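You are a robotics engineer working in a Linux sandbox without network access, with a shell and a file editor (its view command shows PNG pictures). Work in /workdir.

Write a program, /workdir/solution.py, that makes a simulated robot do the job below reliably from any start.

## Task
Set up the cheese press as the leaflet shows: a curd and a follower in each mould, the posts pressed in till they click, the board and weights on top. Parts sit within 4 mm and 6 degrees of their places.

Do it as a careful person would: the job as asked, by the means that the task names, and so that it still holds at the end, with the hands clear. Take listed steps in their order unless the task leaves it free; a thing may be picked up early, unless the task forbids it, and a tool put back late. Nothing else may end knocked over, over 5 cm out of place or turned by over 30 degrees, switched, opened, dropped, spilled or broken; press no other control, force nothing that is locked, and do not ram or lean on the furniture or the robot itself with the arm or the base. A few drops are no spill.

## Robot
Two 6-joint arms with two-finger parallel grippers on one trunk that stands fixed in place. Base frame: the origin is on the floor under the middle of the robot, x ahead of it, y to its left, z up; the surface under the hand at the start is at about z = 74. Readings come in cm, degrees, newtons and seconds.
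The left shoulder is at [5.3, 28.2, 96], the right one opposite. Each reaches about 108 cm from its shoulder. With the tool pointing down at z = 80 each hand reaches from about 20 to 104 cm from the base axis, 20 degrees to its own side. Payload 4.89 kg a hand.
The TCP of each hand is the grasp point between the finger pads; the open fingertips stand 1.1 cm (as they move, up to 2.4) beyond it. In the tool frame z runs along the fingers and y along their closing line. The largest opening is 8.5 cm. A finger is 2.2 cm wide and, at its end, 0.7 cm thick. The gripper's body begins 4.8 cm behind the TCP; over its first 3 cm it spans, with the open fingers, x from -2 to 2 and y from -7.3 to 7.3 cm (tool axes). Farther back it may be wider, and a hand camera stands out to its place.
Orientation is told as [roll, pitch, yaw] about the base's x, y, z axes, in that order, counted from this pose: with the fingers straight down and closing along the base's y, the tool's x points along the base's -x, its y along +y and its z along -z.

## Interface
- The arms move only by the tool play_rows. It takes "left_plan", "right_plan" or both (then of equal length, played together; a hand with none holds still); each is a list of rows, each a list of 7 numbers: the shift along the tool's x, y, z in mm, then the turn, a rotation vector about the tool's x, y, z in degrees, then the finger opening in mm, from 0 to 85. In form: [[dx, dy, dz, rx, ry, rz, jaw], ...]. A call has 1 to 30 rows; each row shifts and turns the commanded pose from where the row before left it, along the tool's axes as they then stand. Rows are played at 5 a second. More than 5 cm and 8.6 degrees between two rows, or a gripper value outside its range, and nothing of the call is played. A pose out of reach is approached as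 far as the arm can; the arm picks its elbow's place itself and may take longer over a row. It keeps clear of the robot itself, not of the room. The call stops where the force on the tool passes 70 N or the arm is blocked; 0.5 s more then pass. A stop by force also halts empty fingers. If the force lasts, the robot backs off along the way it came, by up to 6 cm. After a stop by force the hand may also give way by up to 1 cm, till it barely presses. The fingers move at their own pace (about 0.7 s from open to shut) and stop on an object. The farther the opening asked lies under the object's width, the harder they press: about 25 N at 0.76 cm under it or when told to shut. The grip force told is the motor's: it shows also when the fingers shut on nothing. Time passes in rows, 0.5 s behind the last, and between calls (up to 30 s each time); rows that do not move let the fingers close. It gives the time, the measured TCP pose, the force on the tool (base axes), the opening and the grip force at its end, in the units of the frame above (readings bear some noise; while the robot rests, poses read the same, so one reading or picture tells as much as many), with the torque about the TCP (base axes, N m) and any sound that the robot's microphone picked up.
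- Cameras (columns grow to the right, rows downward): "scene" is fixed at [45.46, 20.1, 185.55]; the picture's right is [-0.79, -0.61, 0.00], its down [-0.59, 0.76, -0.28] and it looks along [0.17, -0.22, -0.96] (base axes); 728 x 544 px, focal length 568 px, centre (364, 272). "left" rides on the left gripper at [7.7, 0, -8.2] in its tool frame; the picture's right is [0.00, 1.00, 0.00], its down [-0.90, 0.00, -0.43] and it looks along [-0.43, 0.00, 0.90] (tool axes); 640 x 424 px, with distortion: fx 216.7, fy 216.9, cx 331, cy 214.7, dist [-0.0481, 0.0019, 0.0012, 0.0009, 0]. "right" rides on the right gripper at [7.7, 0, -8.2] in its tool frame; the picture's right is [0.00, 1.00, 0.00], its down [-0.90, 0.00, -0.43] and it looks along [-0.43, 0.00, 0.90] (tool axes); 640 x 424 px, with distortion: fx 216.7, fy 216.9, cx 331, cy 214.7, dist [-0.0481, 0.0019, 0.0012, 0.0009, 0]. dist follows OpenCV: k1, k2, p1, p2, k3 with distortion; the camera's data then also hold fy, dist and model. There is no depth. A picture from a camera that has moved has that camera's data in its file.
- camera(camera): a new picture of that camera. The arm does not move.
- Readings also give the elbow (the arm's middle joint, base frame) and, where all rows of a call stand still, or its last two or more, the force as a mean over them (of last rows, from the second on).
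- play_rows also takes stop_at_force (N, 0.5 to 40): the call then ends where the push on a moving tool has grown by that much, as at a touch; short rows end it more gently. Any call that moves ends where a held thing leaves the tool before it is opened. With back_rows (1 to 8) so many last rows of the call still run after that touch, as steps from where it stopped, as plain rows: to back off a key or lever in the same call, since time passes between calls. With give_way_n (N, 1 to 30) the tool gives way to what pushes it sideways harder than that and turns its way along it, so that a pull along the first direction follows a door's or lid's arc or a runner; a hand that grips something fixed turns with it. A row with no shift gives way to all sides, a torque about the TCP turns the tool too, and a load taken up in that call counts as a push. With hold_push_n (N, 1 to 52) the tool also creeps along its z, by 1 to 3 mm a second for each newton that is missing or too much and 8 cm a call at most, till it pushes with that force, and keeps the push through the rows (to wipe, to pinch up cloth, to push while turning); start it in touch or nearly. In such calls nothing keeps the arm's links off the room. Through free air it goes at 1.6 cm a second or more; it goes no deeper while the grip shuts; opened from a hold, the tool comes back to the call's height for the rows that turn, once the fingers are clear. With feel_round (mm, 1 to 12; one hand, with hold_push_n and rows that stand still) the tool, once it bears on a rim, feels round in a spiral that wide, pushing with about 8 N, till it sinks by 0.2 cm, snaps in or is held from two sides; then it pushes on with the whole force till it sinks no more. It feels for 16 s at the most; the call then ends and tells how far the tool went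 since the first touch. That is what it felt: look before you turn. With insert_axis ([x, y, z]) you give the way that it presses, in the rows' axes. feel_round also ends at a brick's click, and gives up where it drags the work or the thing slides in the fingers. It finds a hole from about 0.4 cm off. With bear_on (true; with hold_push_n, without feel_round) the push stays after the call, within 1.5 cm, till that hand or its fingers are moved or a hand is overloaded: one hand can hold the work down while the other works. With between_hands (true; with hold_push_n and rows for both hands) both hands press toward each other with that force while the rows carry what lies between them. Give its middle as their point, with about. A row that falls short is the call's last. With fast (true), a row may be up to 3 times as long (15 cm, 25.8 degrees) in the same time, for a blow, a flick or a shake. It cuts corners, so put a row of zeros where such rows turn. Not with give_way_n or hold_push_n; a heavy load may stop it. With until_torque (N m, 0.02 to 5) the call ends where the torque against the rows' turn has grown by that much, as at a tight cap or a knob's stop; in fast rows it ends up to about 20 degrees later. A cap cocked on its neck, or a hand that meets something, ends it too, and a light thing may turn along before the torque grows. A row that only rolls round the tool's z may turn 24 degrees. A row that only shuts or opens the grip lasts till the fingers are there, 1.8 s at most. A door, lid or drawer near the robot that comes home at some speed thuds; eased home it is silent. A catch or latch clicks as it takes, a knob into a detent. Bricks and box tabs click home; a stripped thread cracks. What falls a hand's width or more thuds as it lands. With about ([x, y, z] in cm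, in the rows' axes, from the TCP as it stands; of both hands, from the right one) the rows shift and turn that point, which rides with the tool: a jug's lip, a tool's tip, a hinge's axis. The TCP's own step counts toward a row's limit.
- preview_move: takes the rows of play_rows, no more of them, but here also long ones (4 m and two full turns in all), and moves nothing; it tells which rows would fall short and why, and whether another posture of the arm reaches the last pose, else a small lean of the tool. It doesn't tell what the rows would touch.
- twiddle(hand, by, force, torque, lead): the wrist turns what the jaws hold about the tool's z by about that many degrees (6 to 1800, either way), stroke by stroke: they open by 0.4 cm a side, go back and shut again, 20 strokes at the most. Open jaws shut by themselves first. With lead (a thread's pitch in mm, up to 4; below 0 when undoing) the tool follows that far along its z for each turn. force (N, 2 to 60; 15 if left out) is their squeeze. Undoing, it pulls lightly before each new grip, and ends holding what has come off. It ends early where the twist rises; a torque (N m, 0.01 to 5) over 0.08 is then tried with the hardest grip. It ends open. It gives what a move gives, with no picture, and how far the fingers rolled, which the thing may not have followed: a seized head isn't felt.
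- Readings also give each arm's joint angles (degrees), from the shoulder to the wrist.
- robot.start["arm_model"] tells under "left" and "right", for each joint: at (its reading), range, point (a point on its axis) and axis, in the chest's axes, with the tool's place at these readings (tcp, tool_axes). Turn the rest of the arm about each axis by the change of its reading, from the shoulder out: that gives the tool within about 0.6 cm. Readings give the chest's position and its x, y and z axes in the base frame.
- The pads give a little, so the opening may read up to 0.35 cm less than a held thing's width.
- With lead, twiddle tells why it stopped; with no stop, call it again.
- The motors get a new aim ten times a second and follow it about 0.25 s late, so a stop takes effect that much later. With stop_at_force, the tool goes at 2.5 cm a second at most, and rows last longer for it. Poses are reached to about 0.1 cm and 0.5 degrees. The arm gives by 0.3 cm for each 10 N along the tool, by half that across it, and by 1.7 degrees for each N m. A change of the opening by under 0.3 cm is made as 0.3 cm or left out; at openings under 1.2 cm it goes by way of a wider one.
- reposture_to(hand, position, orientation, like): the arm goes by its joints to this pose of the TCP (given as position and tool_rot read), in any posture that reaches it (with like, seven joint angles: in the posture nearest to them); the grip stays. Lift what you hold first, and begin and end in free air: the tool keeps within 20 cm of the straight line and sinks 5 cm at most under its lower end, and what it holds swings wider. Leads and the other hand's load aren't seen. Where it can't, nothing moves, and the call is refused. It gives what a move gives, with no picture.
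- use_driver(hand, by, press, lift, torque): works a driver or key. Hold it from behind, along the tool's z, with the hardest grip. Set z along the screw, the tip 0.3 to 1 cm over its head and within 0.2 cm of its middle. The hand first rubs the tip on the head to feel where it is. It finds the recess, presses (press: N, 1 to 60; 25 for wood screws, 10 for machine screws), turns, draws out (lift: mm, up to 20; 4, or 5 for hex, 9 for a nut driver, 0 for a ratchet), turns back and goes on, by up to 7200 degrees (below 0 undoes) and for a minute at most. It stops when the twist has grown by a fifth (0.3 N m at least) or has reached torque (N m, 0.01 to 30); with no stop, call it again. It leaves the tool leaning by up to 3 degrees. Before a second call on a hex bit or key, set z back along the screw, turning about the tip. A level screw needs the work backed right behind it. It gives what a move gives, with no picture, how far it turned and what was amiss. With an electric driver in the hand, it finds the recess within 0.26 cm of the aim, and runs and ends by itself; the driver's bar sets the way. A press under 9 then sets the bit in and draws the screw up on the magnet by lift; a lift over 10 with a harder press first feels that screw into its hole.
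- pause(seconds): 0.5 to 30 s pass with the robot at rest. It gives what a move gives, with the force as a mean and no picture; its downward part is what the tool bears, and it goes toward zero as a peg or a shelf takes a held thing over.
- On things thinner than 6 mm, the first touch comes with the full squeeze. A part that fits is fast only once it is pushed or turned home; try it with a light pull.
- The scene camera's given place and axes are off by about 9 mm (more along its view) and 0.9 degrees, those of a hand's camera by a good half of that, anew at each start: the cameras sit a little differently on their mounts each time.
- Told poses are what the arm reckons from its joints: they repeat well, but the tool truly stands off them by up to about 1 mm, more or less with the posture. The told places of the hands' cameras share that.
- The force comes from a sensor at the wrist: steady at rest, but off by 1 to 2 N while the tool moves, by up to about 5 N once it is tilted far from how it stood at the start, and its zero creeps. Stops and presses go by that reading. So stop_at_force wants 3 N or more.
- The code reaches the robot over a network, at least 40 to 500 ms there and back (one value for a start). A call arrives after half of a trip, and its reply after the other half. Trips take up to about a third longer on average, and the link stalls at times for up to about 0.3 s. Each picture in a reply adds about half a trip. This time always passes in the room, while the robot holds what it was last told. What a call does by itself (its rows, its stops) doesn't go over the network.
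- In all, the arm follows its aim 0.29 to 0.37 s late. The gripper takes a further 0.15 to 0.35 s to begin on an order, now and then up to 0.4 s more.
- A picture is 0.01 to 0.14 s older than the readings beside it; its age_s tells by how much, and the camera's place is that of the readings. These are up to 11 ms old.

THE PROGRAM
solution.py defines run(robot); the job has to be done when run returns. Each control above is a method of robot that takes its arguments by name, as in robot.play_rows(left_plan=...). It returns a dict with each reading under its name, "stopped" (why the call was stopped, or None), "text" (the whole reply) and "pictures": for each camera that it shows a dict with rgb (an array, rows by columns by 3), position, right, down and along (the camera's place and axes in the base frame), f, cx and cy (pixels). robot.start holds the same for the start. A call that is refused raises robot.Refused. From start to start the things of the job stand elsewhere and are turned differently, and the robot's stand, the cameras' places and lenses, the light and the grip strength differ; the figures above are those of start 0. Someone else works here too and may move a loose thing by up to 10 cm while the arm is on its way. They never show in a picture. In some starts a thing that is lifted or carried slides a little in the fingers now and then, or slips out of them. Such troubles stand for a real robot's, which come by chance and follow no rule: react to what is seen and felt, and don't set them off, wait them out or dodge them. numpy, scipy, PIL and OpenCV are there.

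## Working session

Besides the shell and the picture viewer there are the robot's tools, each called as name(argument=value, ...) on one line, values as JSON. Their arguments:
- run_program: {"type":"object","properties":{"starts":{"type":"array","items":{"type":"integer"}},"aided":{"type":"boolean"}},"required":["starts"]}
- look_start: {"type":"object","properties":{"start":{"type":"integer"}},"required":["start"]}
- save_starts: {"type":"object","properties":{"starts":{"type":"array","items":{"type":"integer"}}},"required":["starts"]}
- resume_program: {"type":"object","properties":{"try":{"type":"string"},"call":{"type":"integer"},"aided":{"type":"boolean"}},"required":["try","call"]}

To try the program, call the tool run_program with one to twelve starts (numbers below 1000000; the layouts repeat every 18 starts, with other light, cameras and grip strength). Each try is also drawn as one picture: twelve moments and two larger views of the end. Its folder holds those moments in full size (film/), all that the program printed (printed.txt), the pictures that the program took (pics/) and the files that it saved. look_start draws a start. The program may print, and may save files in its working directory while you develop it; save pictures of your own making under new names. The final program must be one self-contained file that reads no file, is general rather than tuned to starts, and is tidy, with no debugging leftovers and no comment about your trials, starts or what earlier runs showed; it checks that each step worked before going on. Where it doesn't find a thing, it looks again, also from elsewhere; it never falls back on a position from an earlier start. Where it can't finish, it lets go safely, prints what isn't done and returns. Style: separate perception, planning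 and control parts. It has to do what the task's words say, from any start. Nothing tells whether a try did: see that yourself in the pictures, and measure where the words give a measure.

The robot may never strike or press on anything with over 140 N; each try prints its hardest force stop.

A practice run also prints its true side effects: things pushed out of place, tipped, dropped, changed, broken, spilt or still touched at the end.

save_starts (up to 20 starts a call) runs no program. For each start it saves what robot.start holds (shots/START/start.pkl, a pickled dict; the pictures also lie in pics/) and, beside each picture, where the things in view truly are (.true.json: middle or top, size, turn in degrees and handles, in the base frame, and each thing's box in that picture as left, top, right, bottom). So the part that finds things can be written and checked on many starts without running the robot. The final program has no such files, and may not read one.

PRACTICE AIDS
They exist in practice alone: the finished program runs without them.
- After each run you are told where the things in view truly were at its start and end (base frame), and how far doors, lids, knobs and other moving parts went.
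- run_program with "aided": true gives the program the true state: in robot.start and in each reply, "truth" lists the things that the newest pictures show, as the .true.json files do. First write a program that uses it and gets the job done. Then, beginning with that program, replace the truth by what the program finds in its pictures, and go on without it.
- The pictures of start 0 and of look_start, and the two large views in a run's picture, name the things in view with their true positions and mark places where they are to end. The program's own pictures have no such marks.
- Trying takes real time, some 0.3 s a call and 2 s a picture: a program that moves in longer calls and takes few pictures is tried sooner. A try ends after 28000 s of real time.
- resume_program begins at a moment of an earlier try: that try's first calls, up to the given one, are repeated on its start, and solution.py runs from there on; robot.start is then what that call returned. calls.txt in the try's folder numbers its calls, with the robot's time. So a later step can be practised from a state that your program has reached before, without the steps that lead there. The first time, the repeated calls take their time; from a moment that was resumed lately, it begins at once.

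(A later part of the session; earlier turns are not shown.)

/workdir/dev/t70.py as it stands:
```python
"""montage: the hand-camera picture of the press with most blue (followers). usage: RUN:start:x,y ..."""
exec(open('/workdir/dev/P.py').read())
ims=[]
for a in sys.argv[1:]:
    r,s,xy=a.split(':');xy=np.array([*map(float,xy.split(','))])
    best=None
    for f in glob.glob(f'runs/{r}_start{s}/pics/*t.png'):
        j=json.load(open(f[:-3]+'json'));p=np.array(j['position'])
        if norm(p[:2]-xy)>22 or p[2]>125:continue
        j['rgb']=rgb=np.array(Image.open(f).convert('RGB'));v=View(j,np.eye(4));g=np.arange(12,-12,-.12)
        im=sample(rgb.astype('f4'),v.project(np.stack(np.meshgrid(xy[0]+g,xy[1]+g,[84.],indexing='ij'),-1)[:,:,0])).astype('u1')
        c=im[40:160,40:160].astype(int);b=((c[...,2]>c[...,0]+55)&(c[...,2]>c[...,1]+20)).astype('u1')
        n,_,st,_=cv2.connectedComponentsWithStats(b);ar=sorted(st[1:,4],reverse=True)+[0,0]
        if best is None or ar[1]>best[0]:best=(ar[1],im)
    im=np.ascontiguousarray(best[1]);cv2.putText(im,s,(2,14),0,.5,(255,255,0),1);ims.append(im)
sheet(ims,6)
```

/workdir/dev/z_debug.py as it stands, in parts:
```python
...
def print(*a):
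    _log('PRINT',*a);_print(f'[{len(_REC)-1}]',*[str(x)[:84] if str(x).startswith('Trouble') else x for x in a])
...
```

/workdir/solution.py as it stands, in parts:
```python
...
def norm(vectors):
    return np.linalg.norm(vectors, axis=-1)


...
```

View /workdir/pics/curds049.png

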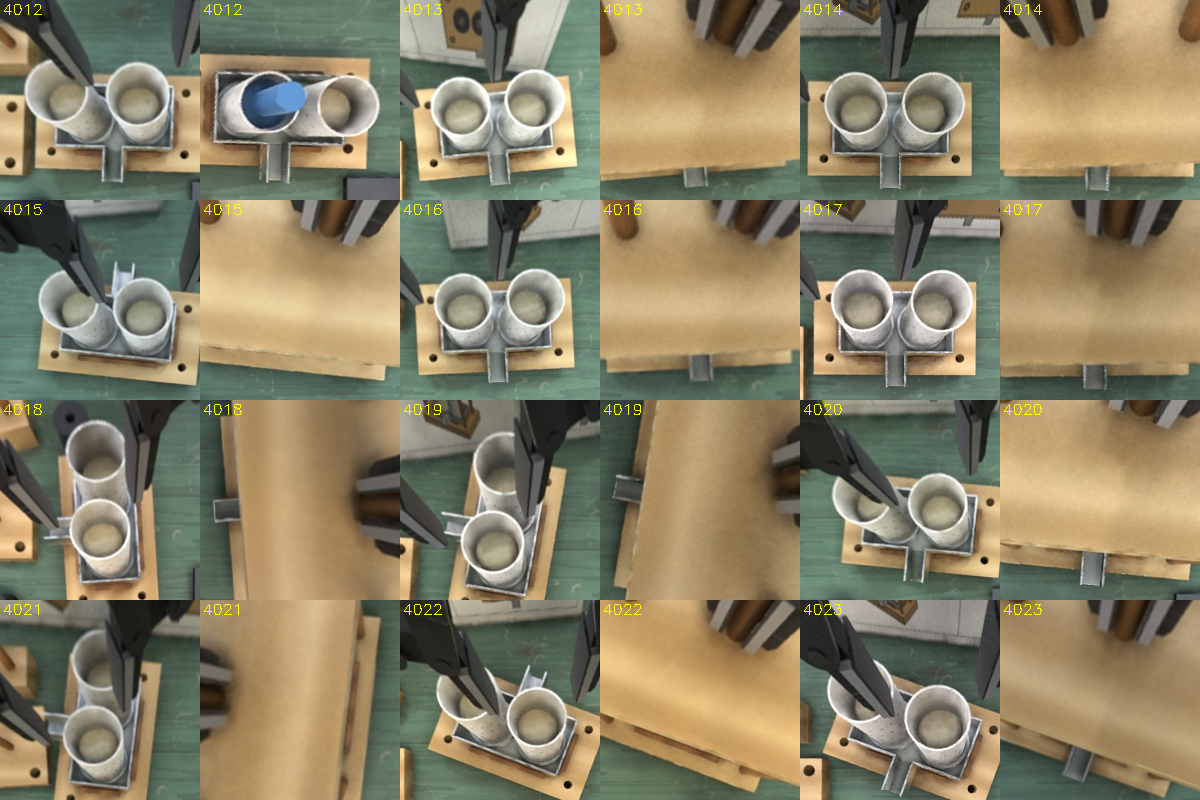

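View /workdir/pics/followers.png

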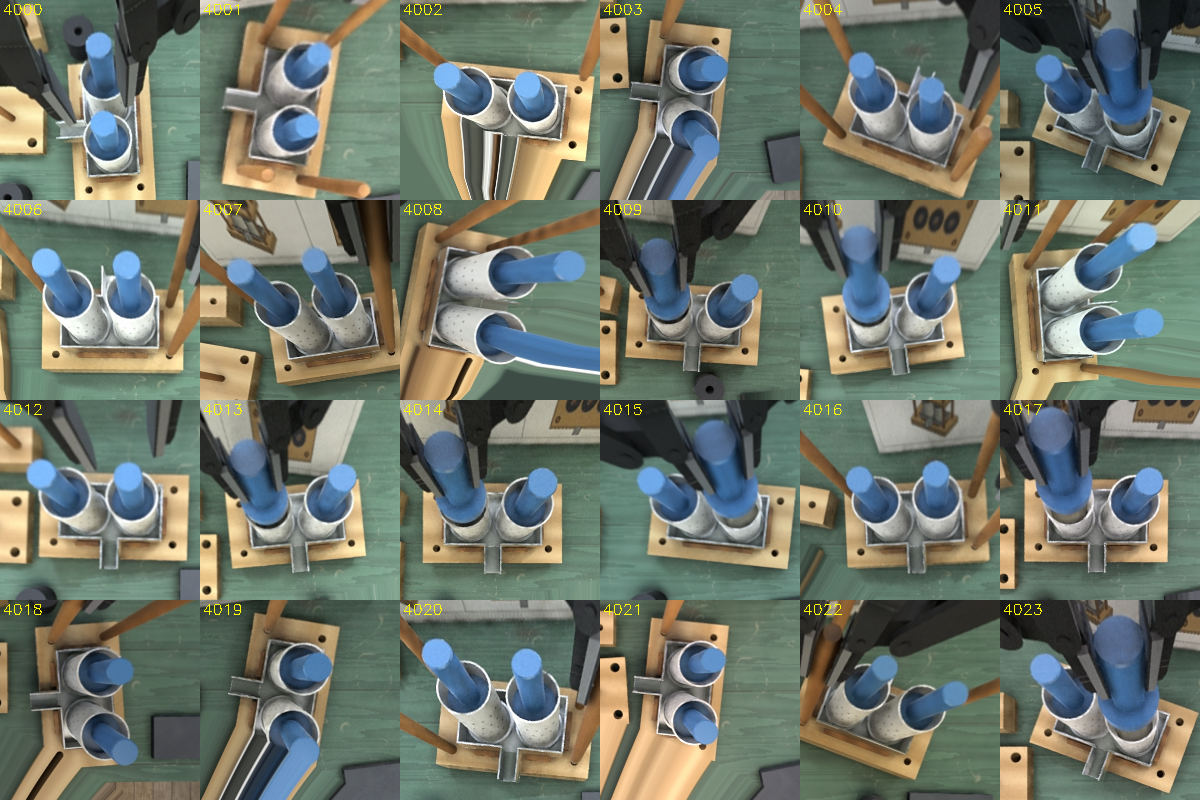

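```bash
cd /workdir && grep -n "def press_seats" -A28 solution.py && cat > dev/t71.py <<'E'
import numpy as np
# base x,y,turn | pan x,y,turn | board x,y,turn | moulds/followers | weights | posts  (true end places as reported)
D={
4014:((76.8,-8.4,-90),(74.5,-8.3,-90),(76.8,-8.4,-90),[(76.8,-4.6)],[(76.9,-2.3),(76.9,-14.4),(76.8,-8.5)],[(81.3,1.4),(72.3,-18.2),(72.3,1.4),(81.3,-18.2)]),
4015:((73.5,-2.4,84),(75.8,-2.6,84),(73.4,-2.3,-96),[(73.9,1.4),(73.1,-6.1)],[(74.1,3.7),(72.9,-8.4),(73.4,-2.3)],[(77.0,-12.6),(68.0,-11.7),(69.9,7.8),(78.9,6.9)]),
4016:((66.5,-10,-87),(64.3,-10.1,-87),(66.4,-10,-87),[(66.8,-13.7),(66.9,-13.7),(66.3,-6.2)],[(66.7,-16),(66.3,-9.9),(66.1,-3.9)],[(61.5,-.5),(62.5,-20.1),(71.5,-19.6),(70.5,0)]),
4017:((69.1,-4.5,-90),(66.9,-4.5,-90),(69,-4.6,-90),[(69.2,-.7),(69.2,-.6),(69.2,-8.4)],[(69,-4.6),(69,-10.7),(69.1,1.4)],[(73.6,-14.3),(64.6,5.3),(73.6,5.3),(64.6,-14.3)]),
4018:((65.3,2.3,-176),(65.1,4.5,-176),(65.3,2.3,-176),[(61.4,2.1),(69.1,2.5),(69.1,2.4),(61.4,2)],[(71.3,2.7),(65.2,2.3),(59.2,1.9)],[(75.4,-1.6),(55.2,6.1),(74.8,7.4),(55.8,-2.9)]),
4019:((73.4,7.5,171),(73.8,9.8,170),(73.3,7.5,170),[(77.1,7),(77.2,7),(69.7,8.1)],[(67.3,8.5),(73.3,7.5),(79.3,6.5)],[(63,4.7),(82.3,1.4),(64.4,13.5),(83.8,10.3)]),
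4020:((81.1,3.9,-96),(78.8,4.1,-96),(81.2,3.8,-95),[(80.7,.1),(80.6,.1),(81.5,7.7)],[(80.6,-2.2),(81.2,3.8),(81.7,9.8)],[(75.7,-5.4),(77.6,14.1),(84.6,-6.3),(86.5,13.2)]),
4021:((64.5,-.1,174),(64.8,2.2,173),(64.5,0,-6),[(68.4,-.6),(60.9,.4),(60.9,.3),(68.4,-.5)],[(58.4,.7),(70.5,-.7),(64.4,0)],[(54.2,-3.4),(55.2,5.5),(73.7,-5.6),(74.7,3.3)]),
4022:((68.8,-6.2,69),(71,-7,69),(68.8,-6.3,-111),[(70.2,-2.7),(67.6,-9.8),(67.6,-9.7)],[(68.8,-6.3),(66.7,-11.9),(71,-.6)],[(76.5,1.3),(69.5,-17),(68.1,4.5),(61.1,-13.8)]),
4023:((72.7,-.4,-110),(70.5,.4,-111),(72.6,-.4,-111),[(73.9,3.1),(71.4,-3.9)],[(70.5,-6.1),(74.8,5.3),(72.5,-.4)],[(65,-8),(71.8,10.4),(73.5,-11.1),(80.3,7.3)]),
4002:((81.2,3.9,-96),(78.9,4.1,-96),(81.4,3.8,-96),[(80.8,.1),(81.6,7.7)],[(82,9.9),(80.8,-2.2),(81.4,3.8)],[(86.7,13.2),(84.7,-6.3),(77.8,14.1),(75.8,-5.4)]),
4009:((73.9,-5.1,-93),(71.7,-5,-93),(73.9,-5.2,-93),[(73.8,-9),(74.3,-1.4)],[(74.2,.9),(73.6,-11.2),(73.9,-5.1)],[(78.9,4.4),(70,4.9),(68.9,-14.7),(77.9,-15.2)]),
4012:((74.9,4.4,-92),(72.7,4.5,-92),(75,4.5,-92),[(75.2,8.3),(74.9,.6),(74.8,.6),(75.2,8.4)],[(74.8,-1.5),(75.2,10.6),(75,4.5)],[(70.2,-5.3),(70.7,14.3),(79.7,14.1),(79.1,-5.5)]),
}
for s,(b,p,bo,m,w,po) in D.items():
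    a=np.radians(b[2]);R=np.array([[np.cos(a),np.sin(a)],[-np.sin(a),np.cos(a)]])
    e=lambda P,T:10*max(min(np.linalg.norm(R@(np.array(q[:2])-b[:2])-t) for t in T) for q in P)
    print(s,'mm: pan %.1f board %.1f moulds/followers %.1f weights %.1f posts %.1f'%(e([p],[(0,-2.3)]),e([bo],[(0,0)]),e(m,[(3.8,0),(-3.8,0)]),e(w,[(0,0),(6.05,0),(-6.05,0)]),e(po,[(x,y) for x in(9.8,-9.8) for y in (4.5,-4.5)])),'deg',p[2]-b[2],(bo[2]-b[2]+90)%180-90)
E
python dev/t71.py; md5sum solution.py runs/049_start4023/solution.py; grep -nE "open\(|imwrite|\.save|pickle|truth|DEBUG|debug|TODO" solution.py; grep -n "print(" solution.py; python -m pyflakes solution.py 2>&1 | head
```

```text
1077:def press_seats(base):
1078-    """The seats of the press in the leaflet's order, the far ones of each kind first."""
1079-    def remoteness(spot):
1080-        return -norm(apply(base.thing.pose, [*spot, 0])[:2])
1081-
1082-    pan = Seat(PAN, shift(z=BASE_TOP), 0.6, base)
1083-    rings = sorted(((x, 0) for x in RINGS), key=remoteness)
1084-    moulds = [Seat(MOULD, shift(*at, PAN_FLOOR), PAN.height - PAN_FLOOR, pan) for at in rings]
1085-    fillings = [Seat(shape, shift(z=z), MOULD.height - z, mould) for shape, z in (
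1086-        (CURD, MOULD_FLOOR), (FOLLOWER, MOULD_FLOOR + CURD.height)) for mould in moulds]
1087-    posts = [Seat(POST, shift(*at, BASE_TOP - TENON), TENON, base)
1088-             for at in sorted(SOCKETS, key=remoteness)]
1089-    stack = BASE_TOP + PAN_FLOOR + MOULD_FLOOR + CURD.height + FOLLOWER.height
1090-    board = Seat(BOARD, shift(z=stack), BASE_TOP - TENON + POST.height - stack, base)
1091-    weights = [Seat(WEIGHT, shift(x, 0, BOARD_TOP), BOARD.height - BOARD_TOP, board) for x in PEGS]
1092-    return [pan] + moulds + fillings + posts + [board] + weights
1093-
1094-
1095-class Bench:
1096-    """What is known of the table and the things on it."""
1097-
1098-    def __init__(self, view):
1099-        self.table = find_table(view)
1100-        leaflet = find_leaflet(view, self.table)
1101-        self.things = [leaflet] if leaflet else []
1102-        self.base = Seat(BASE, np.eye(4))
1103-        self.seats = []
1104-        self.add_standing([view], (0.7, 0.6))
1105-
4014 mm: pan 1.0 board 0.0 moulds/followers 0.0 weights 1.1 posts 0.0 deg 0 0
4015 mm: pan 0.4 board 1.4 moulds/followers 0.8 weights 1.4 posts 1.5 deg 0 0
4016 mm: pan 1.0 board 1.0 moulds/followers 2.2 weights 2.2 posts 0.8 deg 0 0
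4017 mm: pan 1.0 board 1.4 moulds/followers 1.4 weights 1.8 posts 0.0 deg 0 0
4018 mm: pan 1.0 board 0.0 moulds/followers 1.7 weights 1.0 posts 1.0 deg 0 0
4019 mm: pan 0.5 board 1.0 moulds/followers 1.1 weights 1.4 posts 1.4 deg -1 -1
4020 mm: pan 0.4 board 1.4 moulds/followers 1.0 weights 1.6 posts 1.0 deg 0 1
4021 mm: pan 0.6 board 1.0 moulds/followers 2.1 weights 1.9 posts 1.7 deg -1 0
4022 mm: pan 0.6 board 1.0 moulds/followers 1.7 weights 1.0 posts 0.6 deg 0 0
4023 mm: pan 0.4 board 1.0 moulds/followers 1.2 weights 2.0 posts 1.4 deg -1 -1
4002 mm: pan 0.4 board 2.2 moulds/followers 0.2 weights 2.5 posts 1.0 deg 0 0
4009 mm: pan 1.0 board 1.0 moulds/followers 2.2 weights 0.6 posts 0.8 deg 0 0
4012 mm: pan 1.0 board 1.4 moulds/followers 2.6 weights 1.8 posts 1.5 deg 0 0
a25dacd4c4b8b1f9b0ccb90db399a094  solution.py
a25dacd4c4b8b1f9b0ccb90db399a094  runs/049_start4023/solution.py
2177:                print(f"Trouble: {trouble}.")
2208:            print(f"Stopped: {trouble}.")
2209:    print(job.report())
python3.13: No module named pyflakes
```

```bash
cd /workdir && sed -e "s/if best is None or ar\[1\]>best\[0\]:best=(ar\[1\],im)/k=int(f.split('\/')[-1].split('_')[0])\n        if ar[1]>450 and (best is None or k>best[0]):best=(k,im)/" dev/t70.py > dev/t72.py && python dev/t72.py 048:4005:72.7,-0.4 048:4009:73.9,-5.1 048:4010:90.9,-11.4 049:4013:71.3,-10.2 049:4014:76.8,-8.4 049:4015:73.5,-2.4 049:4017:69.1,-4.5 049:4023:72.7,-0.4; grep -c "left the tool" runs/04[89]_start40*/printed.txt | grep -v ":0"; grep -c "shifted in the fingers" runs/04[89]_start40*/printed.txt | grep -v ":0"; grep -cE "not where it was seen|do not agree" runs/04[89]_start40*/printed.txt | grep -v ":0"; grep -n "click" solution.py; grep -n "#" solution.py | cut -c1-140 | head -n 90
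```

```text
runs/048_start4001/printed.txt:1
runs/048_start4006/printed.txt:1
runs/048_start4010/printed.txt:1
runs/049_start4012/printed.txt:2
runs/049_start4017/printed.txt:2
runs/049_start4018/printed.txt:1
runs/049_start4022/printed.txt:1
runs/049_start4023/printed.txt:1
runs/048_start4010/printed.txt:1
runs/049_start4018/printed.txt:1
runs/048_start4003/printed.txt:1
runs/048_start4006/printed.txt:1
runs/048_start4010/printed.txt:1
runs/048_start4011/printed.txt:1
runs/049_start4012/printed.txt:1
runs/049_start4018/printed.txt:1
runs/049_start4019/printed.txt:1
runs/049_start4022/printed.txt:1
1698:        self.clicked = False
1708:        self.clicked |= any(word in str(reply.get("heard", "")) for word in ("snap", "click"))
2118:        """Presses a post down with shut fingertips till it clicks."""
2125:            if hand.feel_down(top[2, 3] - 0.6, 5) and not hand.clicked:
2128:            if hand.clicked:
2130:        raise Trouble("a post did not click")
2151:        if seat.shape is POST and not any(hand.clicked for hand in self.hands.values()):
2154:            hand.clicked = False
15:# =============================================================================
16:# Geometry and models
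17:# =============================================================================
140:    solids: list                                  # convex pieces, as their corners
141:    rims: list = field(default_factory=list)      # edges of the top face, used for the outline
142:    holes: list = field(default_factory=list)     # dark openings in the top face
143:    period: float = 0.0                           # turn after which it is the same; 0 if round
144:    foot: float = 0.0                             # height at which the sides under a rim end
202:LYING = {POST: 90, MOULD: 90, CURD: 90, WEIGHT: 90, FOLLOWER: 104.6}    # tilt when on its side
232:# =============================================================================
233:# Perception
234:# =============================================================================
240:    match: float = 0.0      # share of its edges that the last pictures bore out
241:    shown: float = 0.0      # how many of its edge points they should have shown
242:    misses: tuple = ()      # closing lines with which the fingers have failed to take it
268:# Each colour as a function of redness, blueness and brightness against the table's green.
283:# The mix of red, green and blue in which a top face stands out from its surroundings.
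286:PLAIN_GREEN = (-0.21, -0.14)        # the table's tint without a cast
287:WORK_AREA = (55, -45), (95, 45)     # a patch before the robot that is mostly bare table
326:        burnt = ramp(colour[..., 2:], 5.45, 5.55)     # a camera's cast is lost in the highlights
328:        self.tool = None        # for a hand's camera: the tool's pose
329:        self.gripper = []       # and the gripper, as a thing that hides others
430:            weights *= np.where((flank > 0.2) & (flank < 3.5), 0.1, 1)    # two edges blur into one
466:SWELL = 0.3     # pixels by which blur may move all edges of a thing in or out
472:    points: np.ndarray      # on the model, in the base frame
473:    gains: np.ndarray       # pixels that the model's edge moves for each cm
474:    offsets: np.ndarray     # pixels from the model's edge to the picture's
475:    visible: np.ndarray     # the weight that each point would have if its edge were plain
1048:    entry: float = 0.0          # how far above the seat the part first meets its guides
1059:        play = 0.9 if self.shape is POST else 0.4       # an upright post that low is in its socket
1229:# =============================================================================
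1230:# Planning
1231:# =============================================================================
1358:LOWEST_FLIGHT = TABLE_Z + 7.5       # an empty hand clears any part, wherever it has been moved
1371:    margin = 2 if load.shape is MOULD else 3        # the moulds stand close together
1412:    approach: float         # the opening on the way to the part
1413:    release: float          # the opening to let go with
1414:    closing: float = 0.0    # the opening asked for; one near the width spares a soft part
1417:    cant: float = 0.0       # the hand's lean across a wall, which lets it reach farther
1445:RELAY_GRIPS = {     # only good for laying a part down elsewhere
1635:LOOKOUT = tool_pose((56, 0, TABLE_Z + 60), 0, np.array([0.12, 0, -1]))     # sees the whole table
1655:# =============================================================================
1656:# Control
1657:# =============================================================================
1697:        self.load = None        # what it holds, with the pose in the tool frame
1817:# =============================================================================
1818:# The job
1819:# =============================================================================
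1836:        self.doubt = 3.0        # how far off the map may be; 0 once the cameras are calibrated
1837:        self.vain_tours = 0     # how many surveys in a row have left something missing
1838:        self.done = []          # the seats that are finished
1840:    # ---- moving about ----
1877:    # ---- finding things ----
1893:        if self.doubt or BOARD in self.bench.missing():     # it may be lying on top of the posts
1951:    # ---- the steps for one part ----
2013:            shaded = thing.shape is CURD and tilt(thing.pose) > 45      # by the leaning hand
2027:            thing.misses += (hand.pose[:3, 1],)     # it has yielded here; try another side at once
2074:        if seat.shape is CURD:      # the fingers don't fit into a mould, so it slides the rest
2082:            if seat.shape is PAN and seat.support:      # on a rail it just swivels in the fingers
2157:    # ---- the whole ----
```

View /workdir/pics/a.png

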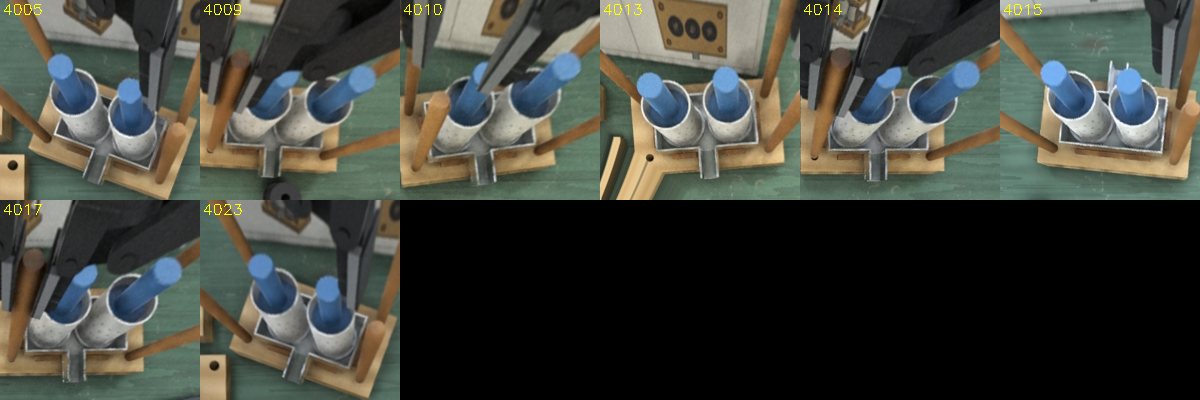

